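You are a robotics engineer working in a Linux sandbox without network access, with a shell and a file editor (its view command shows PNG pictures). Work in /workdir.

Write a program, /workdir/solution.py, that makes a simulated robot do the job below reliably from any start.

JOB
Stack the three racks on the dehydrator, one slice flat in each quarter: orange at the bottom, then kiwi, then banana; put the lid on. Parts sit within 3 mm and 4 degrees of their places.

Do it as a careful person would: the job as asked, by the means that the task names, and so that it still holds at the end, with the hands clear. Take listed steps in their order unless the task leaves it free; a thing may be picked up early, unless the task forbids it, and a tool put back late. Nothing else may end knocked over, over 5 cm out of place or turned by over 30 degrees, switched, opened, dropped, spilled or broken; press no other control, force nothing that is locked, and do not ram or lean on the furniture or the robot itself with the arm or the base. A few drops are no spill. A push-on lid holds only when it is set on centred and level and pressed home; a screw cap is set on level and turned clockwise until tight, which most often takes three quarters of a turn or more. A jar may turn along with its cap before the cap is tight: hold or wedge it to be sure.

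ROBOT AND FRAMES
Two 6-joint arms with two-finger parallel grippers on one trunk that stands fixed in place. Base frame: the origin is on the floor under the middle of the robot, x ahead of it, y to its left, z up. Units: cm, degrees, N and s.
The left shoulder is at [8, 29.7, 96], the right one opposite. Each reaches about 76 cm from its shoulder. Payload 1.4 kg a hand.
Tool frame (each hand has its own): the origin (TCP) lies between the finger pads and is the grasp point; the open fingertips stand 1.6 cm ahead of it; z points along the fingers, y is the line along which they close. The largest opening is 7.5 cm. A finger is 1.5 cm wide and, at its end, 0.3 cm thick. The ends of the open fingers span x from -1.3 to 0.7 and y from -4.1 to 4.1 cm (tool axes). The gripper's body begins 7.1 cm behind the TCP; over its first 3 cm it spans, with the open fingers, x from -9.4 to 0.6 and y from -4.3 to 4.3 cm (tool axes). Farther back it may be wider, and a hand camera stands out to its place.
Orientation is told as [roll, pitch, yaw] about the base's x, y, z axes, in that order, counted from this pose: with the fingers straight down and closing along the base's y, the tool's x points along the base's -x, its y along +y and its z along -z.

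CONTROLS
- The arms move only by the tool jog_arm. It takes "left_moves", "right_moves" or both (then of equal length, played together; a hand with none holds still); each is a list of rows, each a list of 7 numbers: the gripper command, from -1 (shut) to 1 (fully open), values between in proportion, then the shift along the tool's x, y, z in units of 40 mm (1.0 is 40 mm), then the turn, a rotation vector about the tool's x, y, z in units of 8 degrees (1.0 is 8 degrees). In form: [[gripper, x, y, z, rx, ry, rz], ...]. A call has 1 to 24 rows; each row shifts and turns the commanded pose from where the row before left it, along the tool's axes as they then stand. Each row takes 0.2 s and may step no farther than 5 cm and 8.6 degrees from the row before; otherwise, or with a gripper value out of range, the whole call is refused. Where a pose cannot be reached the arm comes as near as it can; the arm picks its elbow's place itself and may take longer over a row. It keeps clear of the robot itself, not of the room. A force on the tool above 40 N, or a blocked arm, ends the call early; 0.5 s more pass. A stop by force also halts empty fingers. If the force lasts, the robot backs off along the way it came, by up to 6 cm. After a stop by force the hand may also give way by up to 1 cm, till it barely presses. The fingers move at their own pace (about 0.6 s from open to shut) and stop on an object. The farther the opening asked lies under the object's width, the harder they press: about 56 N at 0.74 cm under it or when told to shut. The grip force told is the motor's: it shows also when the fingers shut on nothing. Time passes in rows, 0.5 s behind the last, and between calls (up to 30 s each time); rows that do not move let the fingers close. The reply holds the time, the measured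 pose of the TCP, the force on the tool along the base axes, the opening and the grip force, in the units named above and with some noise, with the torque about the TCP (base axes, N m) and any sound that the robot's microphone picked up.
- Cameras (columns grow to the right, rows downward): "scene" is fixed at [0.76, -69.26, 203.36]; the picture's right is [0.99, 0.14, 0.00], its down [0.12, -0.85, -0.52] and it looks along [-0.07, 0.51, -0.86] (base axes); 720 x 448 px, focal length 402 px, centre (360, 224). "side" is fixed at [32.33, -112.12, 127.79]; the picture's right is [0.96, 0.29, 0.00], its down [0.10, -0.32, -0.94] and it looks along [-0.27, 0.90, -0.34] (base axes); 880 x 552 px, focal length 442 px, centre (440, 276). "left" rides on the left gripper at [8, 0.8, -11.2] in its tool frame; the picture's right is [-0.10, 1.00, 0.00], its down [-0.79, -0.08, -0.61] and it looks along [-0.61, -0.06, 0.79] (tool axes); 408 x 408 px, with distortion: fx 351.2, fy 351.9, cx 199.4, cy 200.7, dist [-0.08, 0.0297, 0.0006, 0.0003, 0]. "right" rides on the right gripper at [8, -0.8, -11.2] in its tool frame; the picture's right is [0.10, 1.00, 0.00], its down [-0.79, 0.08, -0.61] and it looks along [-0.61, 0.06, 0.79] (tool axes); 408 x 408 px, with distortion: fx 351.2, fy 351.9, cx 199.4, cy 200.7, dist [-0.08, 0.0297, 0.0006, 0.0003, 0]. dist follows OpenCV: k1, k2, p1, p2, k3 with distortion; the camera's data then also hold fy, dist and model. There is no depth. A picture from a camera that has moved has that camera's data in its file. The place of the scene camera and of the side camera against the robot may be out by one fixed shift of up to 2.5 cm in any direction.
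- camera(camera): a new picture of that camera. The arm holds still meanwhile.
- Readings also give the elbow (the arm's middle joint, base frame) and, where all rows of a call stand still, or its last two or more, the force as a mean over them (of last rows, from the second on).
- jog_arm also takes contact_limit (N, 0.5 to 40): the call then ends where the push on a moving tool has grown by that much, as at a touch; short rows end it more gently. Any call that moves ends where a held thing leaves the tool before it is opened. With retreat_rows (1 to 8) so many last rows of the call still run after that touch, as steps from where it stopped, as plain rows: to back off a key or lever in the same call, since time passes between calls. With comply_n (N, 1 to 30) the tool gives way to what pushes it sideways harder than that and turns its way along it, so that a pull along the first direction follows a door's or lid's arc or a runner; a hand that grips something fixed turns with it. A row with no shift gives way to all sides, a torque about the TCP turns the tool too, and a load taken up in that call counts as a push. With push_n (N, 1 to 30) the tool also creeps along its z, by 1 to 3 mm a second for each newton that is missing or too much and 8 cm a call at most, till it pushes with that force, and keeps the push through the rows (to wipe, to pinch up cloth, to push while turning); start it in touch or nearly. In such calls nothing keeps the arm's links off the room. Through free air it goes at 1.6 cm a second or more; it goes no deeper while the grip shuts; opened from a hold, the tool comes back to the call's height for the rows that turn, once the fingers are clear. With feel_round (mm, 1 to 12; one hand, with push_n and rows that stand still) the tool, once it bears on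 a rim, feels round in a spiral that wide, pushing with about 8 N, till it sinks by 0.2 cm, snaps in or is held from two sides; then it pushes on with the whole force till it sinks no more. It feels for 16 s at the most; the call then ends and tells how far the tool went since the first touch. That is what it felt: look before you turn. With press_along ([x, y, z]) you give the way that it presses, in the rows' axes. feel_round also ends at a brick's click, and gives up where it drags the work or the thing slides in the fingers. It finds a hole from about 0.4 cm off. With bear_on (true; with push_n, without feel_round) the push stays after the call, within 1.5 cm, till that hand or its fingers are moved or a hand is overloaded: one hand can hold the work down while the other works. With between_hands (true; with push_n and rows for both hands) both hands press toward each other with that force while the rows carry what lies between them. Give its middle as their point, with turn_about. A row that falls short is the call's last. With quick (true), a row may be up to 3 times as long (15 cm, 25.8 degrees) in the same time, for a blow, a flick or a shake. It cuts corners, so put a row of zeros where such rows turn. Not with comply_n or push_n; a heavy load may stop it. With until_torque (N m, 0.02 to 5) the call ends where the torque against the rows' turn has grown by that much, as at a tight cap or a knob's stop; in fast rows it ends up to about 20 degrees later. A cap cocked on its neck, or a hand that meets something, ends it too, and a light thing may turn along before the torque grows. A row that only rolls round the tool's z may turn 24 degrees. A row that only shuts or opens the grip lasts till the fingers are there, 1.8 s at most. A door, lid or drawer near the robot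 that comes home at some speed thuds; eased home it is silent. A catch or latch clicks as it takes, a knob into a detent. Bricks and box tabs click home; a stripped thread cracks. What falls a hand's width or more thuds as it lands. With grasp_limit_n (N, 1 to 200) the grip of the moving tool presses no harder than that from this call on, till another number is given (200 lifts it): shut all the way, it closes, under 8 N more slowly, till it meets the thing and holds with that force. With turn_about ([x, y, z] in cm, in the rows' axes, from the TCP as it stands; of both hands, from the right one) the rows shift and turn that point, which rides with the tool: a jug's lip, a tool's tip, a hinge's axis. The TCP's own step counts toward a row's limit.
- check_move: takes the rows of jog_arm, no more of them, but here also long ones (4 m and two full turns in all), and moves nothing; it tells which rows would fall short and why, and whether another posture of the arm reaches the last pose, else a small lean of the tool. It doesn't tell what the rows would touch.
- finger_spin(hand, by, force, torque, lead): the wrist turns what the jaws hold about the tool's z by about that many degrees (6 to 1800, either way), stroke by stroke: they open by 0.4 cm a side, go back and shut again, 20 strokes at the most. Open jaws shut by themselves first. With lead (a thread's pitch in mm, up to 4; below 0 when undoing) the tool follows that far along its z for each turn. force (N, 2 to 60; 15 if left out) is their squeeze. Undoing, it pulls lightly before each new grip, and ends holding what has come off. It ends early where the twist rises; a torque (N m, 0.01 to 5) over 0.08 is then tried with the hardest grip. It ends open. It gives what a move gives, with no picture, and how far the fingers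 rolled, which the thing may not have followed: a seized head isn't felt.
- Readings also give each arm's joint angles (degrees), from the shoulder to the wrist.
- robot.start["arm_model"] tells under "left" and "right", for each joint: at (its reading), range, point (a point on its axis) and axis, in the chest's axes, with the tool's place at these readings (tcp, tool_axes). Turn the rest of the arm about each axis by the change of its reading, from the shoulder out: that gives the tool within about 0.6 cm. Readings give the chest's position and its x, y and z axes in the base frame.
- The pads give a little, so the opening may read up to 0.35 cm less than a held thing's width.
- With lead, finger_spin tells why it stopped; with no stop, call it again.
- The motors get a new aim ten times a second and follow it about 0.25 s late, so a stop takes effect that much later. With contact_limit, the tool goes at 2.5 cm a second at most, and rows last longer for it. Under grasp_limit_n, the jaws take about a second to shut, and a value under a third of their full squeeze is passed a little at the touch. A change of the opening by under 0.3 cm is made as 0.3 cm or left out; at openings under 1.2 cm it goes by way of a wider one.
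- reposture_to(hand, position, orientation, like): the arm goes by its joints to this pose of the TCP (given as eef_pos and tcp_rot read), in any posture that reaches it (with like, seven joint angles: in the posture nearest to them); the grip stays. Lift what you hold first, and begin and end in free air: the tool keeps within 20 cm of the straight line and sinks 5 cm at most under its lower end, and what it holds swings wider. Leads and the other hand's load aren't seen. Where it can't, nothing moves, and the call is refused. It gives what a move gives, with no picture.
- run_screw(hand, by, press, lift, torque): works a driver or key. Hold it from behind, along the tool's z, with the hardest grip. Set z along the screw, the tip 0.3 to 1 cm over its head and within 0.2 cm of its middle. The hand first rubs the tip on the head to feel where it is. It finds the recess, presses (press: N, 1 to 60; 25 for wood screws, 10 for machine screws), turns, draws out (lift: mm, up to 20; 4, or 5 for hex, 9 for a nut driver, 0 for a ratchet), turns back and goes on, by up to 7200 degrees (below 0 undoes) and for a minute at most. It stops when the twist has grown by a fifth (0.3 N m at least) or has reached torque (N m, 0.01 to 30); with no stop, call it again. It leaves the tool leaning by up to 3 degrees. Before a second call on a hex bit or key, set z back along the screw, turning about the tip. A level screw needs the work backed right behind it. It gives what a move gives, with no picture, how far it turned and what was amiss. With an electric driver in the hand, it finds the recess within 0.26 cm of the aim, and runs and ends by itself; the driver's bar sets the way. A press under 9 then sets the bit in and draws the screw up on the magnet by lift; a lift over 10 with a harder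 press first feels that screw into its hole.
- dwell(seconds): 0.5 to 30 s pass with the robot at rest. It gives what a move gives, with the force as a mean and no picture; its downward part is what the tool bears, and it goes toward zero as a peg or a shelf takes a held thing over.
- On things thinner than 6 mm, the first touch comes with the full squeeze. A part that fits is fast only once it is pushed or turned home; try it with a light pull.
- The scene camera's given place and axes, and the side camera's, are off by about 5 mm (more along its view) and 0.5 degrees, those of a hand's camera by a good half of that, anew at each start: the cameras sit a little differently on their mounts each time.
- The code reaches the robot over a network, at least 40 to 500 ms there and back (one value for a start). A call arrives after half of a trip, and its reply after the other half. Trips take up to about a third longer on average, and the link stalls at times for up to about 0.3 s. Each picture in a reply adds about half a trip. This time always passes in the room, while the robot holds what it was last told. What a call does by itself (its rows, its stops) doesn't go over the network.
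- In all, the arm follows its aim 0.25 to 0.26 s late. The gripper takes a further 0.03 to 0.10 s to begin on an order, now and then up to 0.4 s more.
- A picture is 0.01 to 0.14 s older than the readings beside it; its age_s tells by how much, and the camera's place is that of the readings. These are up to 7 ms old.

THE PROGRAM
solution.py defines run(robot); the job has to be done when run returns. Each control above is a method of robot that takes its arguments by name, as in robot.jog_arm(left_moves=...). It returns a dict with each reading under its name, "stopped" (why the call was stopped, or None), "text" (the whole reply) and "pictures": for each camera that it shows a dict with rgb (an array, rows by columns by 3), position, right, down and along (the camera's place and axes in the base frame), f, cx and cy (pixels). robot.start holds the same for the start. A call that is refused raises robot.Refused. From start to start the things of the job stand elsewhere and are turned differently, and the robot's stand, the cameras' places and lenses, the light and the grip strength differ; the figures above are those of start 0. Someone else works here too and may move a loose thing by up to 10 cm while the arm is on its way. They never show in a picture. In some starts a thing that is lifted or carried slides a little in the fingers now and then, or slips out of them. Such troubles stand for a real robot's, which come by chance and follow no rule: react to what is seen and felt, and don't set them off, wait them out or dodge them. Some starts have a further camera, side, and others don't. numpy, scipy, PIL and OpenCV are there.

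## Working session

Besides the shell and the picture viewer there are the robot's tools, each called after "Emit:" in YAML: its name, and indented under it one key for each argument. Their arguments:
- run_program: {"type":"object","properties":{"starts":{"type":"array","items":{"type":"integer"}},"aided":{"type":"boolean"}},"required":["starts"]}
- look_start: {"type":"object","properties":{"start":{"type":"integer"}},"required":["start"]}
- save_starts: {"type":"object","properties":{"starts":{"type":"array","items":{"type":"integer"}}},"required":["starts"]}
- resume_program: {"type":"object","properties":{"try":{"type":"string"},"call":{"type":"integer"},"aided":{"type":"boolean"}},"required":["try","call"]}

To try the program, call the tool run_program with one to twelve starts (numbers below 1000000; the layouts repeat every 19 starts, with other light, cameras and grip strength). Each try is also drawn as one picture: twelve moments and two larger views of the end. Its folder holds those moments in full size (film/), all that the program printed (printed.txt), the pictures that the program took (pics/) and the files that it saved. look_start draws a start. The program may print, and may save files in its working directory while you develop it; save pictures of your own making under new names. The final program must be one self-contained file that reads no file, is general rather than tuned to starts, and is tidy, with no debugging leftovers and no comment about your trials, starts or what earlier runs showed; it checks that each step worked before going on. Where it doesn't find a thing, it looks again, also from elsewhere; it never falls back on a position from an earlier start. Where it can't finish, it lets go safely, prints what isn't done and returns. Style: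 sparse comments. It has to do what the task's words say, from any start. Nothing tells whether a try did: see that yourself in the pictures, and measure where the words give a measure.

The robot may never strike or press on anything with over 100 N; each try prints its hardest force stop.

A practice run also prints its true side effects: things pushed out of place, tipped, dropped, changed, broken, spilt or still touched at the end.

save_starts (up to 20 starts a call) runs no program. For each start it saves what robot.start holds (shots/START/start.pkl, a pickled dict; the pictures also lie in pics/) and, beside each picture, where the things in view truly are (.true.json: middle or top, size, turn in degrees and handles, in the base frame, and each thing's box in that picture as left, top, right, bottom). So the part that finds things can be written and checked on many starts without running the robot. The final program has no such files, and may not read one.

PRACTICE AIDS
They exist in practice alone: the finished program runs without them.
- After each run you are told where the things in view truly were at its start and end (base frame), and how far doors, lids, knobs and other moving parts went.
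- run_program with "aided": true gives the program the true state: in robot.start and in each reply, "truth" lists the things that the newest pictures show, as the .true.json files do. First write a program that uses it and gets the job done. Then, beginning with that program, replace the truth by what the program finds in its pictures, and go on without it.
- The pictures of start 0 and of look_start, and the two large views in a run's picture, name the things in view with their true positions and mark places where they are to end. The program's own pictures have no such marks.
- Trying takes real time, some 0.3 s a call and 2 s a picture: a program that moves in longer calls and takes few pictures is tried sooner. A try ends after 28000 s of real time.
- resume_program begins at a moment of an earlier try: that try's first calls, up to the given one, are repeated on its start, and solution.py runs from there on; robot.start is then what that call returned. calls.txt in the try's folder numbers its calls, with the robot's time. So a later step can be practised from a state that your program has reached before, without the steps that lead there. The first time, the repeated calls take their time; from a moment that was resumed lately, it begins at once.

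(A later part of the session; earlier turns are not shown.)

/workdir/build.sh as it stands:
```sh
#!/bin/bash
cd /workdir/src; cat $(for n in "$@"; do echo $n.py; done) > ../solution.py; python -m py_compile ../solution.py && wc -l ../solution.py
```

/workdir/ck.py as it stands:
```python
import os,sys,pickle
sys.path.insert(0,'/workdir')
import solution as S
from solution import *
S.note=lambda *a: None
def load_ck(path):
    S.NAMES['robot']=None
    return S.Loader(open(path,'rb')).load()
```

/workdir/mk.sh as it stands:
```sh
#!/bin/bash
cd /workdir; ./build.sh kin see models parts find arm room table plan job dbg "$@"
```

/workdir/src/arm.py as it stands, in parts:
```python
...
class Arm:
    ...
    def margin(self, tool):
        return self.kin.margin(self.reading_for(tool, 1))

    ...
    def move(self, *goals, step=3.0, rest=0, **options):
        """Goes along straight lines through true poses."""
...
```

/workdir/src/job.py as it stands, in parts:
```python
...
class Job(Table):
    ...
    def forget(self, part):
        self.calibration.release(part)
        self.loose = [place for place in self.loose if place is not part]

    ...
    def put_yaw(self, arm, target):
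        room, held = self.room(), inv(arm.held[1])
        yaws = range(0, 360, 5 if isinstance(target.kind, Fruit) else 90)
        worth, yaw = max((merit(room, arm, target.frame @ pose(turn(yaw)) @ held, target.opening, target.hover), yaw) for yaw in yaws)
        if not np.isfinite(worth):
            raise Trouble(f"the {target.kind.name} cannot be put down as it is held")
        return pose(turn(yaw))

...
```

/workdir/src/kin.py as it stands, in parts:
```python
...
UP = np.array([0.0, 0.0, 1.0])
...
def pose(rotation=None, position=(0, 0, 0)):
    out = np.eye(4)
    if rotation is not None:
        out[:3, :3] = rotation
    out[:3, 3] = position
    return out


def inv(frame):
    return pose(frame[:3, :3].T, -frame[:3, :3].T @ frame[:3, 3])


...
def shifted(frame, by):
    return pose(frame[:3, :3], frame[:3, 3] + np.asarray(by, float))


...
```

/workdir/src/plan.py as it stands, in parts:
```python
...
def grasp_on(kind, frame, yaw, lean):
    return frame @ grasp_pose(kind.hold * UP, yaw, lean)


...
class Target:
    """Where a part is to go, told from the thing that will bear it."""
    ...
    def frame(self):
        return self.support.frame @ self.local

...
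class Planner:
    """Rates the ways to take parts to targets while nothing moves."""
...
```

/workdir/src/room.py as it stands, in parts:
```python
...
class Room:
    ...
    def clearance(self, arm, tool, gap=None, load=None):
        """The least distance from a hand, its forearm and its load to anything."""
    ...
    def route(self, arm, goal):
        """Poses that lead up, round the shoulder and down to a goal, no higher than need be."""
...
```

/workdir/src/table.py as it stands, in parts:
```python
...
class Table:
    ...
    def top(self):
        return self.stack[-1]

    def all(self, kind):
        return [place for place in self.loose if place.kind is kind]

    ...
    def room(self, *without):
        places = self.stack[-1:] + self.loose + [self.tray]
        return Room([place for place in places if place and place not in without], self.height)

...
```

```bash
cd /workdir && ls runs/024_start4/ck3* | head -4; cat > t2.py <<'E'
from ck import *
import glob
j=load_ck(sorted(glob.glob('runs/024_start4/ck3*'))[0]); arm=j.left
part=j.all(Rack)[0]; print(part.centre,part.yaw,j.top.centre,j.top.yaw)
seat=Target(Rack,j.top,pose(None,3.3*UP)); m=Planner(j).move(part,seat); print(m.merit,m.yaw,m.lean)
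goal=grasp_on(Rack,part.frame,m.yaw,m.lean); arm.held=part,inv(goal)@part.frame; j.forget(part)
type(arm).tool=property(lambda s:shifted(goal,1.5*UP)); type(arm).gap=2.5
hover=shifted(seat.frame@j.put_yaw(arm,seat)@inv(arm.held[1]),2.4*UP); room=j.room()
for z in range(0,24,2): t=shifted(arm.tool,z*UP); print(z,round(arm.margin(t),1),round(room.clearance(arm,t),1),end=' | ')
print(arm.margin(hover),room.clearance(arm,hover))
print(len(room.route(arm,hover)))
E
./mk.sh; python3 t2.py 2>&1 | tail | cut -c1-400
```

```text
runs/024_start4/ck304.pkl
runs/024_start4/ck319.pkl
runs/024_start4/ck336.pkl
runs/024_start4/ck351.pkl
2041 ../solution.py
[63.13 35.27 74.74] 51.70566340036001 [49.77 18.97 85.84] -25.153353486159627
7.11439209653537 310 28
0 3.9 1.3 | 2 3.6 1.3 | 4 3.3 1.3 | 6 2.9 1.3 | 8 2.3 1.3 | 10 1.8 1.3 | 12 1.1 1.3 | 14 0.4 1.4 | 16 -0.4 2.7 | 18 -1.3 4.6 | 20 -2.2 6.5 | 22 -3.2 8.5 | 8.569240098225261 1.7000000000000028
Traceback (most recent call last):
  File "/workdir/t2.py", line 11, in <module>
    print(len(room.route(arm,hover)))
              ~~~~~~~~~~^^^^^^^^^^^
  File "/workdir/solution.py", line 1109, in route
    raise Trouble(f"the {arm.hand} arm has no free way")
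solution.Trouble: the left arm has no free way
```

```bash
cd /workdir && wc -l src/*.py && cat mk.sh ed.py && cat src/arm.py
```

```text
   249 src/arm.py
   100 src/dbg.py
    26 src/exp1.py
    27 src/exp10.py
    17 src/exp11.py
    28 src/exp12.py
    13 src/exp13.py
    32 src/exp14.py
    32 src/exp15.py
    46 src/exp2.py
    54 src/exp3.py
    11 src/exp4.py
     9 src/exp5.py
    17 src/exp6.py
    37 src/exp7.py
    49 src/exp8.py
    29 src/exp9.py
    47 src/exp_common.py
    87 src/find.py
   392 src/job.py
    74 src/job0.py
   158 src/kin.py
    42 src/models.py
   263 src/parts.py
   129 src/plan.py
   120 src/room.py
   204 src/see.py
   297 src/table.py
  2589 total
#!/bin/bash
cd /workdir; ./build.sh kin see models parts find arm room table plan job dbg "$@"
def sub(f,a,b,n=1):
    f=f if '/' in f else 'src/'+f+('' if f.endswith('.py') else '.py')
    s=open(f).read(); assert s.count(a)>=1,(f,a); open(f,'w').write(s.replace(a,b) if n==0 else s.replace(a,b,n))


# ---------------------------------------------------------------- the arms

class Trouble(Exception):
    """A step did not work out."""


def reading(reply, hand):
    spin = Rotation.from_euler("xyz", reply[f"{hand}_tcp_rot"], degrees=True).as_matrix()
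    return pose(spin @ FINGERS_DOWN, reply[f"{hand}_eef_pos"])


def camera_frame(picture):
    axes = np.array([picture["right"], picture["down"], picture["along"]]).T
    return pose(Rotation.from_matrix(axes).as_matrix(), picture["position"])


class Arm:
    """Moves one hand in true poses; `errors` holds what its readings are out by (joints, foot, tool)."""

    OPEN, UNLIMITED = 7.5, 200
    SPREAD = np.concatenate([np.radians([1.5, 1.5, 1.5, 3, 3, 3]), [0.7] * 3, np.radians([0.7] * 3),
                             [0.4] * 3, np.radians([1.5] * 3)])

    def __init__(self, robot, hand):
        start = robot.start
        self.robot, self.hand, self.reply = robot, hand, start
        self.kin = Kinematics(start["arm_model"][hand], pose(np.array(start["chest axes"]).T, start["chest position"]))
        self.errors = np.zeros(18)
        self.aim = self.read
        self.lag = np.zeros(6)
        self.opening = self.OPEN
        self.cast = np.ones(3, np.float32)
        self.held = None
        self.mount = inv(self.read) @ camera_frame(start["pictures"][hand])

    @property
    def read(self):
        return reading(self.reply, self.hand)

    @property
    def gap(self):
        return self.reply[f"{self.hand}_finger_gap"]

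    @property
    def tool(self):
        return self.locate(self.read)[0]

    @property
    def load(self):
        return apply(self.held[1], shell(self.held[0].kind)) if self.held else np.zeros((0, 3))

    def locate(self, read):
        """The true pose for a reading, and the frames of the links."""
        joints = self.kin.inverse(read)[0]
        foot = pose(None, self.kin.foot)
        root = nudge(foot, self.errors[6:12]) @ inv(foot)
        links = [root @ frame for frame in self.kin.frames(joints + np.degrees(self.errors[:6]))]
        tool = links[-1] @ inv(self.kin.frames(joints)[-1]) @ read
        return nudge(tool, self.errors[12:]), links

    def sway(self, read, frame):
        """The true pose for a reading, and how each error moves a frame that rides on the hand."""
        tool, links = self.locate(read)
        frame = tool @ frame

        def about(centre, axis):
            return [*np.cross(axis, frame[:3, 3] - centre), *axis]

        columns = [about(apply(link, point), link[:3, :3] @ axis)
                   for link, point, axis in zip(links, self.kin.points, self.kin.axes)]
        for centre, axes in ((self.kin.foot, np.eye(3)), (tool[:3, 3], tool[:3, :3].T)):
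            columns += [[*axis, 0, 0, 0] for axis in axes] + [about(centre, axis) for axis in axes]
        return frame, np.kron(np.eye(2), frame[:3, :3].T) @ np.array(columns).T

    def reading_for(self, tool, rounds=3):
        read = tool
        for _ in range(rounds):
            read = read @ inv(self.locate(read)[0]) @ tool
        return read

    def margin(self, tool):
        return self.kin.margin(self.reading_for(tool, 1))

    def send(self, aims, **options):
        """Commands a list of poses, one to a row. Gives the reason if the robot stopped early."""
        for first in range(0, len(aims), 24):
            path = [self.aim, *aims[first:first + 24]]
            steps = [twist_between(a, b) for a, b in zip(path, path[1:])]
            rows = [[2 * self.opening / self.OPEN - 1, *(step[:3] / 4).tolist(), *(np.degrees(step[3:]) / 8).tolist()]
                    for step in steps]
            self.reply = self.robot.jog_arm(**{f"{self.hand}_moves": rows}, **options)
            self.aim = path[-1]
            if self.reply["stopped"]:
                passed = [between(a, b, share) for a, b in zip(path, path[1:]) for share in np.linspace(0, 1, 21)]
                self.aim = min(passed, key=lambda aim: np.dot(distance(aim, self.read), (1, 0.1)))
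                return self.reply["stopped"]
        return None

    def move(self, *goals, step=3.0, rest=0, **options):
        """Goes along straight lines through true poses."""
        aims, last = [], self.aim
        for goal in goals:
            aim = nudge(self.reading_for(goal), self.lag)
            far, angle = distance(last, aim)
            count = max(1, math.ceil(far / step), math.ceil(angle / min(2.4 * step, 7)))
            aims += [between(last, aim, (k + 1) / count) for k in range(count)]
            last = aim
        return self.send(aims + [last] * rest, **options)

    def settle(self, goal, within=0.13, tries=5):
        """Takes up what friction and sag leave between the command and the reading."""
        for attempt in range(tries):
            miss = twist_between(self.tool, goal)
            if max(np.linalg.norm(miss[:3]), 10 * np.linalg.norm(miss[3:])) < within * (1 + attempt / 6):
                break
            self.lag = np.clip(self.lag + 0.7 * miss, -np.repeat([1.5, 0.06], 3), np.repeat([1.5, 0.06], 3))
            if self.move(goal, rest=1):
                raise Trouble(f"the {self.hand} arm was stopped")
        if distance(self.tool, goal)[0] > within + 0.6:
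            raise Trouble(f"the {self.hand} hand fell short")

    def grip(self, opening, force=None):
        self.opening = min(opening, self.OPEN)
        self.send([self.aim] * 2, **({"grasp_limit_n": force} if force else {}))
        return self.gap

    def holds(self):
        """Whether the part that was taken still keeps the jaws apart."""
        for _ in range(3 if self.held else 0):
            if self.gap > self.opening + 0.22 or self.reply[f"{self.hand}_grasp_force"] > 0.5:
                return self.gap < self.held[0].kind.width + 0.25
            self.send([self.aim])
        return False

    def shoot(self):
        return self.robot.camera(camera=self.hand)["pictures"][self.hand], self.read, self.gap

    def view(self, picture, read, gap):
        view = View(picture, self.locate(read)[0] @ self.mount, self.cast)
        view.arm, view.read = self, read
        hide_hand(view, self.mount, gap)
        return view

    def look(self):
        return self.view(*self.shoot())


# ---------------------------------------------------------------- calibration from what the hands see

class Place:
    """Where a part rests, level, until it is moved. `height` is that of its origin over the table."""

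    def __init__(self, kind, frame, height=None):
        self.kind, self.height = kind, height or getattr(kind, "origin", 0.0)
        self.sighting = self.in_rack = None
        self.put(frame)

    def put(self, frame):
        self.frame = levelled(frame)

    @property
    def centre(self):
        return self.frame[:3, 3]

    @property
    def yaw(self):
        return heading(self.frame[:3, 0])

    @property
    def seen(self):
        """Its pose, tilt included, by the latest picture."""
        if self.sighting is None:
            return self.frame
        arm, read, local = self.sighting
        return arm.locate(read)[0] @ arm.mount @ local

    @property
    def likely(self):
        """Its pose by the latest picture, with the distance drawn toward that of its known height."""
        seen = self.seen
        if self.sighting is None:
            return seen
        eye = (seen @ inv(self.sighting[2]))[:3, 3]
        return pose(self.frame[:3, :3], on_ray(eye, seen[:3, 3], (seen[2, 3] + self.centre[2]) / 2))


class Calibration:
    """Fits the errors of both arms, the table's height and the parts' places to all sightings."""

    PLAY = math.radians(0.09)

    def __init__(self, arms, table):
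        self.arms, self.table = arms, table
        self.sightings, self.places, self.doubt = [], [], None

    def compare(self, place, arm, read, local, blur):
        """What a sighting misses its place by, how that depends on the unknowns, and its noise."""
        frame, sway = arm.sway(read, arm.mount @ local)
        own = 18 * len(self.arms)
        slope = np.zeros((6, own + 1 + 3 * len(self.places)))
        slope[:, 18 * self.arms.index(arm):][:, :18] = sway
        slope[2, own] = -1
        slope[[0, 1, 5], own + 1 + 3 * self.places.index(place) + np.arange(3)] = -1
        return twist_between(place.frame, frame), slope, blur + self.PLAY ** 2 * sway[:, :6] @ sway[:, :6].T

    def add(self, place, fit):
        sighting = (place, fit.view.arm, fit.view.read, fit.local, np.linalg.inv(fit.info + fit.prior))
        if place in self.places:
            miss, slope, noise = self.compare(*sighting)
            level = np.ix_([0, 1, 5], [0, 1, 5])
            doubt = (slope @ self.doubt @ slope.T + noise)[level] + np.diag([0.05, 0.05, 0.003]) ** 2
            if miss[[0, 1, 5]] @ np.linalg.solve(doubt, miss[[0, 1, 5]]) > 25:
                note("moved", place.kind.name, miss)
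                self.release(place)
        if place not in self.places:
            place.put(fit.frame)
            self.places.append(place)
        self.sightings.append(sighting)
        self.solve()

    def release(self, place):
        """Keeps the sightings of a part that leaves its place."""
        if place in self.places:
            former = self.places[self.places.index(place)] = Place(place.kind, place.frame, place.height)
            self.sightings = [(former if seen is place else seen, *rest) for seen, *rest in self.sightings]

    def solve(self):
        own = 18 * len(self.arms)
        stiffness = np.concatenate([Arm.SPREAD] * len(self.arms) + [np.full(1 + 3 * len(self.places), 20.0)]) ** -2.0
        for leniency in (400, 25, 25):
            normal, pull = np.diag(stiffness), np.zeros(len(stiffness))
            pull[:own] = stiffness[:own] * np.concatenate([arm.errors for arm in self.arms])
            for place in self.places:
                place.frame[2, 3] = self.table + place.height
            for sighting in self.sightings:
                miss, slope, noise = self.compare(*sighting)
                weight = np.linalg.inv(noise)
                weight /= 1 + miss @ weight @ miss / leniency
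                normal += slope.T @ weight @ slope
                pull += slope.T @ weight @ miss
            self.doubt = np.linalg.inv(normal)
            step = -self.doubt @ pull
            for arm, change in zip(self.arms, step[:own].reshape(-1, 18)):
                arm.errors = arm.errors + change
            self.table += step[own]
            for place, (x, y, yaw) in zip(self.places, step[own + 1:].reshape(-1, 3)):
                place.frame = nudge(place.frame, np.array([x, y, step[own], 0, 0, yaw]))
```

```bash
cd /workdir && cat src/job.py
```

```text
# ---------------------------------------------------------------- handling the parts

class Job(Table):
    SEATS = {Base: 0.87, Rack: 3.3}

    def __init__(self, robot):
        super().__init__(robot)
        self.bays, self.base_leeway, self.tolerance = [], 3.6, None

    # -- picking up

    def glimpse(self, part, view):
        """Whether a picture shows a part; what it shows is taken in."""
        before = part.sighting
        if isinstance(part.kind, Fruit):
            self.notice_slices(view, part.centre, 12, keep=part)
            fit = self.over_stack(part.centre) and self.sight(self.top, view)
            if fit:
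                self.learn(self.top, fit)
        else:
            fit = self.sight(part, view, 11)
            if fit:
                self.update(part, fit)
        return part.sighting is not before

    def revisit(self, part, arm):
        """Looks for a part from farther off, and forgets it if it is not there."""
        for away, turned in ((22, 0), (28, 25), (20, -25)):
            self.face(arm, part.centre, away, turned=turned)
            if self.glimpse(part, arm.look()):
                return True
        self.forget(part)
        self.hints.append((part.kind, part.centre))
        return False

    def forget(self, part):
        self.calibration.release(part)
        self.loose = [place for place in self.loose if place is not part]

    def approach(self, arm, part, hover, opening):
        """Goes to a pose near a part and makes sure that the part is still where it was."""
        planned, arm.opening = part.frame.copy(), opening
        self.go(arm, hover)
        if not self.glimpse(part, arm.look()):
            note("unseen", part.kind.name)
            if not self.revisit(part, arm):
                raise Trouble(f"the {part.kind.name} is gone from its place")
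            arm.opening = opening
            self.go(arm, hover)
        far, angle = distance(planned, part.frame)
        if far > 1.0 or angle > 6:
            raise Trouble(f"the {part.kind.name} lies elsewhere")

    def take(self, arm, part, yaw, lean):
        kind = part.kind
        self.approach(arm, part, backed(grasp_on(kind, part.frame, yaw, lean), 6), kind.width + kind.spare)
        frame = part.likely
        goal = grasp_on(kind, frame, yaw, lean)
        self.mishaps.append(goal)
        note("seen", kind.name, twist_between(part.frame, part.seen), check(part.seen, kind))
        self.reach(arm, backed(goal, 1.8), 0.2)
        self.reach(arm, goal, 0.12, step=0.6)
        note("at grasp", twist_between(arm.tool, goal), "lag", arm.lag, "F", arm.reply[f"{arm.hand}_ft_force"])
        # Jaws that start to shut from close by meet the part gently.
        first = arm.grip(kind.width + kind.ease, Arm.UNLIMITED)
        arm.grip(kind.width - kind.bite, kind.squeeze)
        note("grip", first, arm.gap, arm.reply[f"{arm.hand}_grasp_force"])
        held = inv(arm.tool) @ frame @ pose(turn(yaw if isinstance(kind, Fruit) else 0))
        held[1, 3] -= apply(held, kind.hold * UP)[1]
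        arm.held = part, held
        if not arm.holds():
            arm.held = None
            arm.grip(max(kind.width, arm.gap) + kind.spare)
            arm.move(backed(goal, 4))
            raise Trouble(f"the fingers missed the {kind.name}")
        if not isinstance(kind, Fruit) and part.height == kind.origin and tilt(part.frame) < 3:
            self.bays.append(Place(kind, part.frame))
        self.forget(part)
        if arm.move(shifted(goal, 1.5 * UP), step=0.8) and (not arm.holds() or arm.move(shifted(goal, 1.5 * UP))):
            raise Trouble(f"the {kind.name} could not be lifted")
        self.mishaps.pop()

    def reach(self, arm, goal, within, step=1.5):
        if arm.move(goal, step=step, rest=1):
            raise Trouble(f"the {arm.hand} arm was stopped")
        arm.settle(goal, within)

    # -- putting down

    def measure_load(self, arm, view):
        """Finds how the part now sits in the fingers."""
        part, held = arm.held
        if not arm.holds():
            raise Trouble(f"the {part.kind.name} slipped out")
        guess = arm.tool @ held
        if isinstance(part.kind, Fruit):
            fit = part.kind.measure(view, guess, arm.gap)
        else:
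            fit = part.kind.measure(view, guess)
            fit = fit and fit.turned_toward(heading(guess[:3, 0]), part.kind.period)
        note("load", *((fit.share, fit.count, twist_between(guess, fit.frame)) if fit else ("none",)), check(fit.frame if fit else guess, part.kind))
        if fit and distance(guess, fit.frame)[0] < 2:
            seen = arm.mount @ fit.local
            if isinstance(part.kind, Fruit):
                # A slice's distance from the camera is less sure than its bearing.
                ray = seen[:3, 3] - arm.mount[:3, 3]
                ray /= np.linalg.norm(ray)
                seen = shifted(seen, -0.5 * ray * np.clip((seen - held)[:3, 3] @ ray, -0.3, 0.3))
                if distance(seen, held)[1] < 5:
                    seen[:3, :3] = held[:3, :3]
            arm.held = part, seen

    def put_yaw(self, arm, target):
        room, held = self.room(), inv(arm.held[1])
        yaws = range(0, 360, 5 if isinstance(target.kind, Fruit) else 90)
        worth, yaw = max((merit(room, arm, target.frame @ pose(turn(yaw)) @ held, target.opening, target.hover), yaw) for yaw in yaws)
        if not np.isfinite(worth):
            raise Trouble(f"the {target.kind.name} cannot be put down as it is held")
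        return pose(turn(yaw))

    def put(self, arm, target):
        part, spin = arm.held[0], self.put_yaw(arm, target)
        self.go(arm, shifted(target.frame @ spin @ inv(arm.held[1]), target.hover * UP))
        view = arm.look()
        self.measure_load(arm, view)
        frame = target.frame
        if isinstance(part.kind, Fruit):
            if target.support is self.top:
                view.hide_slice(part.kind, arm.tool @ arm.held[1])
                fit = self.sight(self.top, view, 11)
                note("rack", *((fit.share, fit.count, twist_between(self.top.frame, fit.frame)) if fit else ("none",)))
                if fit:
                    before = self.top.frame
                    self.learn(self.top, fit)
                    if distance(before, self.top.frame)[0] > 1:
                        raise Trouble("the dehydrator stands elsewhere")
                    frame = levelled(self.top.seen @ target.local)
            self.lay(arm, frame @ spin @ inv(arm.held[1]), target)
        else:
            self.seat(arm, frame @ spin @ inv(arm.held[1]), target)
        return part

    def let_go(self, arm, target):
        part, held = arm.held
        part.height, part.sighting, part.in_rack = target.place().height, None, None
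        part.put(pose(None, (arm.tool @ held)[:3, 3]) if isinstance(part.kind, Fruit) else arm.tool @ held)
        self.loose.append(part)
        arm.held = None
        arm.grip(target.opening)
        arm.move(shifted(arm.tool, (target.hover + 0.5) * UP), step=1.5, rest=1)

    def lay(self, arm, goal, target):
        arm.settle(shifted(goal, target.hover * UP), 0.3)
        self.reach(arm, shifted(goal, 0.7 * UP), 0.15)
        self.reach(arm, shifted(goal, 0.12 * UP), 0.1, step=0.4)
        note("at put", twist_between(arm.tool, goal), "F", arm.reply[f"{arm.hand}_ft_force"], told_near(arm.tool @ arm.held[1], target.kind))
        self.let_go(arm, target)

    def seat(self, arm, goal, target):
        self.reach(arm, shifted(goal, 1.3 * UP), 0.12)
        for limit in (6, 12, 18):
            if not arm.move(shifted(goal, 0.2 * UP), step=0.25, rest=1, contact_limit=limit):
                break
        if target.exact and arm.tool[2, 3] < goal[2, 3] + 0.45:
            arm.settle(shifted(goal, 0.2 * UP), 0.08)
        note("lower", twist_between(goal, arm.tool), arm.tool[2, 3] - goal[2, 3], "F", arm.reply[f"{arm.hand}_ft_force"])
        arm.move(shifted(goal, -(0.1 if target.exact else 0.4) * UP), step=0.2, rest=1, contact_limit=6)
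        note("lower", twist_between(goal, arm.tool), arm.tool[2, 3] - goal[2, 3], "F", arm.reply[f"{arm.hand}_ft_force"])
        self.measure_load(arm, arm.look())
        if target.exact and not self.sits(arm.tool @ arm.held[1], target.frame):
            raise Trouble(f"the {target.kind.name} did not go down")
        self.let_go(arm, target)

    def carry(self, move):
        note("MOVE", move.part.kind.name, move.arm.hand, move.merit, "lean", move.lean, move.part.centre, "to", move.target.centre, move.target.exact)
        self.take(move.arm, move.part, move.yaw, move.lean)
        self.put(move.arm, move.target)

    def recover(self):
        """Frees the hands after a step that failed."""
        for arm in self.arms:
            if arm.held and arm.holds():
                part = arm.held[0]
                try:
                    arm.move(shifted(arm.tool, 2 * UP))
                    self.put(arm, Target(part.kind, part, np.eye(4), exact=False))
                except Trouble:
                    if arm.holds():
                        arm.move(pose(arm.tool[:3, :3], [*arm.tool[:2, 3], self.height + 1.5]), step=0.5, contact_limit=8)
            if arm.held:
                note("lost", arm.held[0].kind.name, arm.tool[:3, 3])
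                self.hints.append((arm.held[0].kind, (arm.tool @ arm.held[1])[:3, 3]))
                arm.held = None
                arm.grip(min(arm.gap + 1.5, Arm.OPEN))
            if self.room().clearance(arm, arm.tool) < 2:
                arm.move(shifted(arm.tool, 3 * UP))

    def persist(self, step, tries):
        """Repeats a step until it says that its work is done."""
        for _ in range(tries):
            try:
                if step():
                    return
            except Trouble as trouble:
                note("TROUBLE", trouble)
                self.recover()
        raise Trouble("too many tries failed")

    def account_for(self, kind, count, least):
        """Looks where parts were lost while some of a kind are missing, and everywhere if too few are left."""
        points = {tuple(np.round(point[:2] / 5)): point for lost, point in self.hints if lost is kind}
        self.hints = [hint for hint in self.hints if hint[0] is not kind]
        for point in reversed(points.values()):
            point = np.array([*point[:2], self.top.centre[2] if self.over_stack(point) else self.height + 1])
            for away, turned in ((26, 0), (32, 30), (26, -30)):
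                if len(self.all(kind)) < count:
                    arm = self.nearer_arm(point)
                    self.face(arm, point, away, turned=turned)
                    view = arm.look()
                    if isinstance(kind, Fruit):
                        self.notice_slices(view, point, 18)
                    else:
                        self.gather(kind, [view])
        self.search(kind, least)
        if len(self.all(kind)) < least:
            raise Trouble(f"no {kind.name} was found")

    # -- the racks and the lid

    def draw_closer(self, pull):
        arm, part, planned = pull.arm, pull.part, pull.part.centre.copy()
        note("PULL", part.kind.name, part.centre, (pull.end - pull.start)[:3, 3], tilt(pose(pull.start[:3, :3] @ FINGERS_DOWN)))
        self.approach(arm, part, shifted(backed(pull.start, 3), 3 * UP), CLAW)
        start, end = (shifted(tool, part.likely[:3, 3] - planned) for tool in (pull.start, pull.end))
        way = (end - start)[:3, 3] * [1, 1, 0] / apart(start[:3, 3], end[:3, 3])
        if part.kind is not Lid:
            self.reach(arm, shifted(start, 2.2 * UP), 0.3)
            self.reach(arm, start, 0.2)
            arm.move(end, step=0.8, rest=1, contact_limit=20)
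        else:
            press = pose(rot([0, math.radians(4), 0]), [1.9, 0, 0.3])
            self.reach(arm, shifted(start, 0.5 * UP), 0.2)
            arm.move(start, start @ press, end @ press, step=0.5, rest=1)
        note("pulled", arm.tool[:3, 3] - start[:3, 3], arm.reply[f"{arm.hand}_ft_force"])
        self.calibration.release(part)
        part.sighting, part.frame = None, shifted(part.frame, (arm.tool - start)[:3, 3] * [0.9, 0.9, 0])
        free = shifted(arm.tool, -0.6 * way * (part.kind is not Lid))
        arm.move(free, shifted(free, 3.5 * UP), step=1.5)
        self.revisit(part, arm)
        note("drawn", part.centre - planned)

    def inward(self, point, easy, least, most):
        """The shift that brings a point within `easy` of the nearer arm."""
        foot = self.nearer_arm(point).kin.foot
        return turn(heading(foot - point))[:, 0] * np.clip(apart(foot, point) - easy, least, most)

    def fetch_base(self):
        """Draws the dehydrator a little closer if its far quarters are hard to reach. True if it tried."""
        shifts = [self.inward(point, 58.5, 0, self.base_leeway) for point in apply(self.top.frame, Rack.quarters)]
        length, before = np.linalg.norm(shifts, axis=1).max(), self.top.centre.copy()
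        pull = length > 1.4 and Planner(self).pull(self.top, turn(heading(sum(shifts)))[:, 0] * length)
        if pull:
            self.base_leeway -= 1
            self.draw_closer(pull)
            self.base_leeway = max(self.base_leeway - apart(before, self.top.centre), 0)
        return bool(pull)

    def sits(self, frame, seat):
        """Whether a part in this pose has sunk into its seat all round."""
        rim = apply(inv(seat) @ frame, circle(HALF, 0, 4))
        note("sits", rim.mean(axis=0), rim[:, 2], told_near(frame, Rack), told_near(self.stack[0].frame, Base))
        return rim[:, 2].max() < 0.45 and np.linalg.norm(rim.mean(axis=0)) < 0.7

    def toward_axis(self):
        """A small shift from the middle of the top rack that keeps the stack plumb over the dehydrator."""
        offset = apply(inv(self.top.frame), self.stack[0].centre) * [1, 1, 0]
        return np.clip(offset, -0.1, 0.1) * (np.linalg.norm(offset) < 0.6)

    def check_top(self):
        fit = self.inspect(self.top, self.left)
        if not fit:
            raise Trouble(f"the {self.top.kind.name} on top cannot be seen")
        self.learn(self.top, fit)

    def add(self, kind):
        """One step toward the next rack or the lid. True once it sits on the stack."""
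        self.account_for(kind, 4 - len(self.stack) if kind is Rack else 1, 1)
        if not any(self.over_stack(part.centre, 14) for part in self.all(kind)):
            self.check_top()
            if self.top.kind is Base and self.fetch_base():
                return False
        rise = self.SEATS[self.top.kind] + kind.origin - Rack.origin
        seat, planner = Target(kind, self.top, pose(None, rise * UP + self.toward_axis())), Planner(self)
        parts = sorted(self.all(kind), key=lambda part: apart(self.left.kin.foot, part.centre))
        for part in parts:
            if self.over_stack(part.centre, 14):
                if not self.revisit(part, self.left):
                    return False
                if self.sits(part.seen, self.top.seen @ seat.local):
                    self.loose = [place for place in self.loose if not self.over_stack(place.centre)]
                    self.stack.append(part)
                    return True
                parts = [part]
                break
        stops = [Target(kind, bay, pose(None, UP * (kind.origin - bay.height)), exact=False) for bay in self.bays]
        if self.tray and kind is Lid:
            play = np.maximum(self.tray.kind.half - HALF - 2, 0)
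            stops += [Target(kind, self.tray, pose(None, [*share * play, kind.origin + Tray.floor]), exact=False) for share in (-1, 0, 1)]
        if self.over_stack(parts[0].centre, 14):
            move = planner.relay(parts[0], stops, [seat]) or planner.move(parts[0], seat)
        else:
            move = best(planner.move(part, seat) for part in parts)
            if not move and kind is Lid:
                move = planner.relay(parts[0], stops, [seat])
        if move:
            self.carry(move)
            if move.target is not seat:
                self.revisit(move.part, self.nearer_arm(move.part.centre))
            return False
        pull = best(planner.pull(part, self.inward(part.centre, 56 if kind is Rack else 62, 5.5, 17.5)) for part in parts)
        if not pull:
            raise Trouble(f"the {kind.name} is out of reach")
        self.draw_closer(pull)
        return False

    # -- the slices

    def tray_stops(self, fruit, part, planner):
        """Free spots on the tray that lie well for both arms."""
        if not self.tray:
            return []
        spans = [np.arange(-half, half, 1.0) for half in self.tray.kind.half - fruit.radius - 1.6]
        spots = np.array([[x, y, Tray.floor + fruit.origin] for x in spans[0] for y in spans[1]])
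        points = apply(self.tray.frame, spots)
        cost = sum(np.maximum(np.linalg.norm((points - arm.kin.foot)[:, :2], axis=1) - easy, 0) ** 2
                   for arm, easy in ((self.left, 45), (self.right, 56)))
        stops = []
        for index in np.argsort(cost):
            if (len(stops) < 4 and all(apart(points[index], stop.centre) > 3 for stop in stops)
                    and all(apart(points[index], other.centre) > fruit.radius + other.kind.radius + 1.5 for other in self.slices())):
                stops.append(Target(fruit, self.tray, pose(None, spots[index]), exact=False))
        return stops

    def fill(self, fruit):
        """One step toward a full top rack. True once each quarter has its slice."""
        middles = Rack.quarters + fruit.origin * UP + self.toward_axis() / 2
        quarters = [Target(fruit, self.top, pose(None, middle)) for middle in middles]

        def lying_in(quarter):
            return [part for part in self.all(fruit) if np.linalg.norm(part.centre - quarter.centre) < self.tolerance]

        if all(map(lying_in, quarters)):
            self.check_top()
            note("FINAL", *[(part.centre - quarter.centre) * 10 for quarter in quarters for part in self.all(fruit) if apart(part.centre, quarter.centre) < 2])
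            if all(map(lying_in, quarters)):
                return True
        self.account_for(fruit, 4, 1 + sum(bool(lying_in(quarter)) for quarter in quarters))
        planner = Planner(self)
        empty = [quarter for quarter in quarters if not lying_in(quarter)]
        laid = [part for quarter in quarters for part in lying_in(quarter)]
        parts = [part for part in self.all(fruit) if part not in laid]
        strays = [part for part in parts if self.over_stack(part.centre)]
        if strays:
            self.tolerance = min(self.tolerance + 0.02, 0.3)
            move = best(planner.move(part, quarter) for part in strays for quarter in empty)
        else:
            moves = [[planner.move(part, quarter) for quarter in empty] for part in parts]
            scores = np.array([[move.merit if move else -5 for move in row] for row in moves]).reshape(len(parts), len(empty))
            move = best(moves[i][j] for i, j in zip(*optimize.linear_sum_assignment(-scores)))
        if not move or move.merit < 3:
            relays = [planner.relay(part, self.tray_stops(fruit, part, planner), empty) for part in strays or parts]
            move = best([move, *(relay._replace(merit=relay.merit - 1) for relay in relays if relay)])
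        move = move or best(planner.move(part, quarter) for part in laid for quarter in empty)
        if not move:
            raise Trouble(f"no {fruit.name} slice can be brought to its quarter")
        self.carry(move)
        view = move.arm.look()
        if not self.glimpse(move.part, view):
            note("unseen after put")
            self.revisit(move.part, move.arm)
        note("laid", (move.part.centre - move.target.centre) * 10, "true", true_offset(move.part.frame, fruit))
        return False

    def do(self):
        self.survey()
        for fruit in FRUITS:
            self.persist(lambda: self.add(Rack), 10)
            self.tolerance = 0.18
            self.persist(lambda: self.fill(fruit), 20)
        self.persist(lambda: self.add(Lid), 10)
```

```bash
cd /workdir && cat src/table.py
```

```text
# ---------------------------------------------------------------- knowing where things are

class Table:
    """What the robot knows about the table, and the looking that keeps it up to date."""

    USUAL_HEIGHTS = (74, 78, 70, 82, 66)
    NEAR, FAR = np.array([29, 25, 0]), np.array([47, 23, 17])

    def __init__(self, robot):
        self.left, self.right = self.arms = [Arm(robot, hand) for hand in ("left", "right")]
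        self.calibration = Calibration(self.arms, float(self.USUAL_HEIGHTS[0]))
        self.stack, self.loose, self.hints, self.mishaps, self.tray = [], [], [], [], None
        self.shots = {arm: [(robot.start["pictures"][arm.hand], arm.read, arm.gap)] for arm in self.arms}
        self.given_mounts = {arm: arm.mount for arm in self.arms}
        for arm in self.arms:
            self.find_mount(arm)

    @property
    def height(self):
        return self.calibration.table

    @property
    def top(self):
        return self.stack[-1]

    def all(self, kind):
        return [place for place in self.loose if place.kind is kind]

    def slices(self):
        return [place for place in self.loose if isinstance(place.kind, Fruit)]

    def room(self, *without):
        places = self.stack[-1:] + self.loose + [self.tray]
        return Room([place for place in places if place and place not in without], self.height)

    def over_stack(self, point, half=HALF):
        return np.abs(apply(inv(self.top.frame), point)[:2]).max() < half

    def find_mount(self, arm):
        mount, share = find_mount([shot[0] for shot in self.shots[arm]], self.given_mounts[arm], Arm.OPEN)
        note("mount", arm.hand, share, mount[:3, 3] - self.given_mounts[arm][:3, 3])
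        if share > 0.4:
            arm.mount = mount

    # -- moving about

    def station(self, arm, swivel, out, up, lean):
        return pose(turn(swivel), arm.kin.foot * [1, 1, 0]) @ tool_pose((out, 0, self.height + up), 0, lean)

    def park(self, arm):
        goal = self.station(arm, 50 if arm is self.left else -50, 27, 25, 0)
        if distance(arm.tool, goal)[0] > 4:
            self.travel(arm, self.room().route(arm, goal))

    def travel(self, arm, path):
        arm.lag = np.zeros(6)
        if arm.move(*path, step=3.3, rest=1, **({} if arm.held else {"grasp_limit_n": Arm.UNLIMITED})):
            raise Trouble(f"the {arm.hand} arm was stopped on its way")
        arm.aim = between(arm.aim, arm.read, 0.3)

    def go(self, arm, goal):
        path = self.room().route(arm, goal)
        self.park(self.right if arm is self.left else self.left)
        self.travel(arm, path)

    def face(self, arm, point, away, **how):
        """Brings a hand's camera to look at a point."""
        room, arm.opening = self.room(), Arm.OPEN
        for tool in itertools.islice(room.viewpoints(arm, point, away, **how), 6):
            try:
                path = room.route(arm, tool)
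            except Trouble:
                continue
            self.park(self.right if arm is self.left else self.left)
            return self.travel(arm, path)
        raise Trouble(f"the {arm.hand} camera finds no view")

    def nearer_arm(self, point):
        return min(self.arms, key=lambda arm: apart(arm.kin.foot, point))

    # -- measuring the square parts

    def sight(self, place, view, within=3.0):
        """Measures a part near where it is thought to be."""
        def guesses():
            yield place.seen
            for _, frame in spot(place.kind, view, place.centre, within)[:4]:
                yield frame

        view = copy.copy(view)
        for other in self.slices():
            if apart(other.centre, place.centre) < 13 and other.centre[2] > place.centre[2]:
                view.hide_slice(other.kind, other.seen)
        others = [other for other in self.all(place.kind) + self.stack if other is not place and other.kind is place.kind]
        for guess in guesses():
            fit = place.kind.measure(view, guess)
            if (fit and abs(fit.frame[2, 3] - place.centre[2]) < (7 if place.kind is Base else 2.5)
                    and all(np.linalg.norm((other.centre - fit.frame[:3, 3]) / [5, 5, 1.6]) > 1 for other in others)):
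                return fit.turned_toward(place.yaw, 90)
        return None

    def learn(self, place, fit):
        place.sighting = fit.view.arm, fit.view.read, fit.local
        self.calibration.add(place, fit)
        for other in self.slices():
            if place is self.top and other.sighting and other.sighting[1] is fit.view.read and self.over_stack(other.centre):
                other.in_rack = on_ray(fit.eye, (inv(fit.local) @ other.sighting[2])[:3, 3], other.kind.origin + 0.025)
            if other.in_rack is None:
                other.frame[:3, 3] = *other.seen[:2, 3], self.height + other.height
            else:
                other.frame[:3, 3] = apply(self.top.frame, other.in_rack)

    def update(self, place, fit):
        """Takes in a sighting of a part that may lie on something else."""
        if tilt(fit.frame) < 3 and abs(fit.frame[2, 3] - self.height - place.height) < 0.8:
            return self.learn(place, fit)
        self.calibration.release(place)
        place.sighting, place.frame = (fit.view.arm, fit.view.read, fit.local), fit.frame
        note("askew", place.kind.name, fit.frame[:3, 3], tilt(fit.frame))

    def inspect(self, place, arm, ways=((24, 0, 0), (30, 25, 10), (20, -25, 15)), within=11.0):
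        """Looks at a part, from elsewhere if need be. Gives the fit, or None if the part is not there."""
        for away, turned, slant in ways:
            self.face(arm, place.centre, away, turned=turned, slant=slant)
            view = arm.look()
            if place is self.top:
                self.notice_slices(view, place.centre, HALF)
            fit = self.sight(place, view, within)
            if fit:
                return fit
        return None

    # -- the first survey

    def sweep(self, arm, swivels, ring):
        arm.opening = Arm.OPEN
        for swivel in swivels:
            self.go(arm, self.station(arm, swivel, *ring))
            self.shots[arm].append(arm.shoot())
            yield arm.view(*self.shots[arm][-1])

    def spread(self, view, height):
        """The middle of the patch of table that a picture shows."""
        return np.array([*(view.frame[:3, 3] + 30 * view.frame[:3, 2])[:2], self.height + height])

    def find_base(self):
        views = itertools.chain((arm.view(*self.shots[arm][0]) for arm in self.arms),
                                self.sweep(self.left, (-25, 0, 25, 50, -50), (33, 25, 8)),
                                self.sweep(self.right, (25, 0, -25), (33, 25, 8)))
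        for view in views:
            for height in self.USUAL_HEIGHTS:
                centre = self.spread(view, Base.origin + height - self.height)
                for _, guess in spot(Base, view, centre, 28, least=0.45)[:2]:
                    fit = Base.measure(view, guess)
                    if fit and tilt(fit.frame) < 12:
                        self.calibration.table = fit.frame[2, 3] - Base.origin
                        self.stack = [Place(Base, fit.frame)]
                        return self.learn(self.stack[0], fit)
        raise Trouble("the dehydrator was not found")

    def calibrate(self, arm):
        base, good = self.stack[0], 0
        for away, turned, slant in ((27, 0, 0), (22, 35, 10), (30, -35, 20), (20, 0, 25), (32, 15, 0), (25, -15, 30)):
            self.face(arm, base.centre, away, turned=turned, slant=slant)
            self.shots[arm].append(arm.shoot())
            fit = self.sight(base, arm.view(*self.shots[arm][-1]), 11)
            note("base", arm.hand, *((fit.share, fit.count, twist_between(base.frame, fit.frame)) if fit else ()))
            if fit:
                good += 1
                arm.cast = arm.cast * Base.cast(fit) ** (1 / good)
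                self.learn(base, fit)
            if good == 4:
                break
        if not good:
            raise Trouble(f"the {arm.hand} camera cannot measure the dehydrator")
        self.find_mount(arm)
        self.calibration.solve()

    def is_free(self, point):
        """Whether a square part could stand there, within reach and clear of the known ones."""
        squares = [place for place in self.stack[-1:] + self.loose if not isinstance(place.kind, Fruit)]
        return (apart(self.nearer_arm(point).kin.foot, point) < 88
                and all(apart(place.centre, point) > 16 for place in squares))

    def gather(self, kind, views):
        """Finds parts of a kind in wide views. Gives the points that these leave in doubt, the likeliest first."""
        doubtful = []
        for view in views:
            for score, guess in spot(kind, view, self.spread(view, kind.origin + 0.1), 30, least=0.33)[:4]:
                if not self.is_free(guess[:3, 3]):
                    continue
                fit = kind.measure(view, guess)
                if not fit or tilt(fit.frame) > 6 or abs(fit.frame[2, 3] - guess[2, 3]) > 2.5:
                    doubtful.append((score, guess[:3, 3]))
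                elif self.is_free(fit.frame[:3, 3]):
                    note("found", kind.name, score, fit.share, fit.count, fit.frame[:3, 3], tilt(fit.frame))
                    self.loose.append(Place(kind, fit.frame))
                    self.learn(self.loose[-1], fit)
        return [point for _, point in sorted(doubtful, key=lambda entry: -entry[0])]

    def collect(self, kind, count, views):
        """Gathers parts from wide views, and looks straight at doubtful points while some are missing."""
        tried = []
        for point in self.gather(kind, views):
            if len(self.all(kind)) < count and len(tried) < 5 and self.is_free(point) and all(apart(point, t) > 6 for t in tried):
                tried.append(point)
                arm = self.nearer_arm(point)
                share = np.clip((apart(arm.kin.foot, point) - 38) / 25, 0, 1.25)
                note("doubt", kind.name, point)
                self.gather(kind, self.sweep(arm, [heading(point - arm.kin.foot)], self.NEAR + share * (self.FAR - self.NEAR)))

    def scan(self, arm, shift=0):
        swivels = (np.arange(-25, 80, 25) if arm is self.left else np.arange(25, -30, -25)) + shift
        return [*self.sweep(arm, swivels, self.FAR), *self.sweep(arm, swivels[::-1], self.NEAR)]

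    def search(self, kind, count):
        """Sweeps the table again, from other places than before, until enough parts of a kind are known."""
        for arm, shift in ((self.left, 12), (self.right, -12), (self.left, -30), (self.right, 20)):
            if len(self.all(kind)) >= count:
                return
            views = self.scan(arm, shift)
            if isinstance(kind, Fruit):
                for view in views:
                    self.notice_slices(view, self.spread(view, 0), 26, forget=False)
            else:
                self.collect(kind, count, views)

    def survey(self):
        self.find_base()
        self.calibrate(self.left)
        self.collect(Rack, 3, self.scan(self.left))
        self.calibrate(self.right)
        self.collect(Lid, 1, self.scan(self.right) + [self.left.view(*shot) for shot in self.shots[self.left]])
        views = [arm.view(*shot) for arm in self.arms for shot in self.shots[arm]]
        self.find_tray(views)
        for view in views:
            self.notice_slices(view, self.spread(view, 0), 26, forget=False)

    # -- the tray and the slices

    def find_tray(self, views):
        middle = np.array([*self.stack[0].centre[:2], self.height + 0.9])
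        blue = known = 0
        for view in views:
            above = Overhead(view, middle, 60)
            blue, known = blue + Tray.colour(above.rgb) * above.known, known + above.known
        labels, count = ndimage.label(ndimage.binary_opening(blue > 0.4 * np.maximum(known, 1), iterations=2))
        if count:
            cells = np.argwhere(labels == 1 + np.bincount(labels.ravel())[1:].argmax())
            centre, size, angle = cv2.minAreaRect((cells * CELL).astype(np.float32))
            frame = pose(turn(angle), [*(above.corner[:2] + centre), self.height])
            self.tray = Place(Tray(*np.array(size) / 2), frame) if len(cells) * CELL ** 2 > 100 else None
            note("tray", frame[:3, 3], angle, size)

    def slices_in(self, fruit, view, centre, half):
        """Measures the slices of a fruit on the table, the tray and the top rack. Gives their fits and heights."""
        eye, room = view.frame[:3, 3], Room([self.top], self.height)
        in_rack = self.top.kind is Rack and self.over_stack(centre, HALF + half)
        for floor in (Tray.floor, self.top.height) if in_rack else (Tray.floor,):
            for _, guess in spot_slices(fruit, view, np.array([*centre[:2], self.height + floor + fruit.origin]), half):
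                point = guess[:3, 3]
                if room.hides(eye, point) or np.linalg.norm(point - eye) > 48 or self.over_stack(point) != (floor > Tray.floor):
                    continue
                around = view.colours(apply(guess, circle(fruit.radius + 1.0, -fruit.origin)))
                bare = floor == Tray.floor and Tray.colour(around / 255).sum() < 0.25 * len(around)
                guess = shifted(guess, -UP * floor * bare)
                fit = fruit.measure(view, guess)
                if fit and abs(fit.frame[2, 3] - guess[2, 3]) < 2:
                    yield fit, guess[2, 3] - self.height

    def must_show(self, place, view):
        """Whether a slice could not be missed in a picture."""
        eye, radius = view.frame[:3, 3], place.kind.radius
        away = np.linalg.norm(eye - place.centre)
        return (away < min(40, 2.1 * (eye[2] - place.centre[2])) and view.shows(apply(place.frame, circle(radius + 0.5, 0)))
                and not Room([self.top], self.height).hides(eye, place.centre, 0.6 * radius))

    def notice_slices(self, view, centre, half, forget=True, keep=None):
        """Updates the loose slices from a picture."""
        for fruit in FRUITS:
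            missed = [place for place in self.all(fruit) if forget and place is not keep
                      and abs(place.centre - centre)[:2].max() < half - 1 and self.must_show(place, view)]
            for fit, height in self.slices_in(fruit, view, centre, half):
                twins = [place for place in self.all(fruit) if np.linalg.norm(place.centre - fit.frame[:3, 3]) < 1.4 * fruit.radius]
                place = twins[0] if twins else Place(fruit, fit.frame)
                if not twins:
                    self.loose.append(place)
                if forget or not place.sighting or np.linalg.norm(fit.local[:3, 3]) < np.linalg.norm(place.sighting[2][:3, 3]):
                    place.sighting, place.height, place.in_rack = (view.arm, view.read, fit.local), height, None
                    place.put(pose(None, [*fit.frame[:2, 3], self.height + height]))
                missed = [other for other in missed if other is not place]
            for place in missed:
                note("forget", fruit.name, place.centre)
                self.hints.append((fruit, place.centre))
            self.loose = [place for place in self.loose if place not in missed]
```

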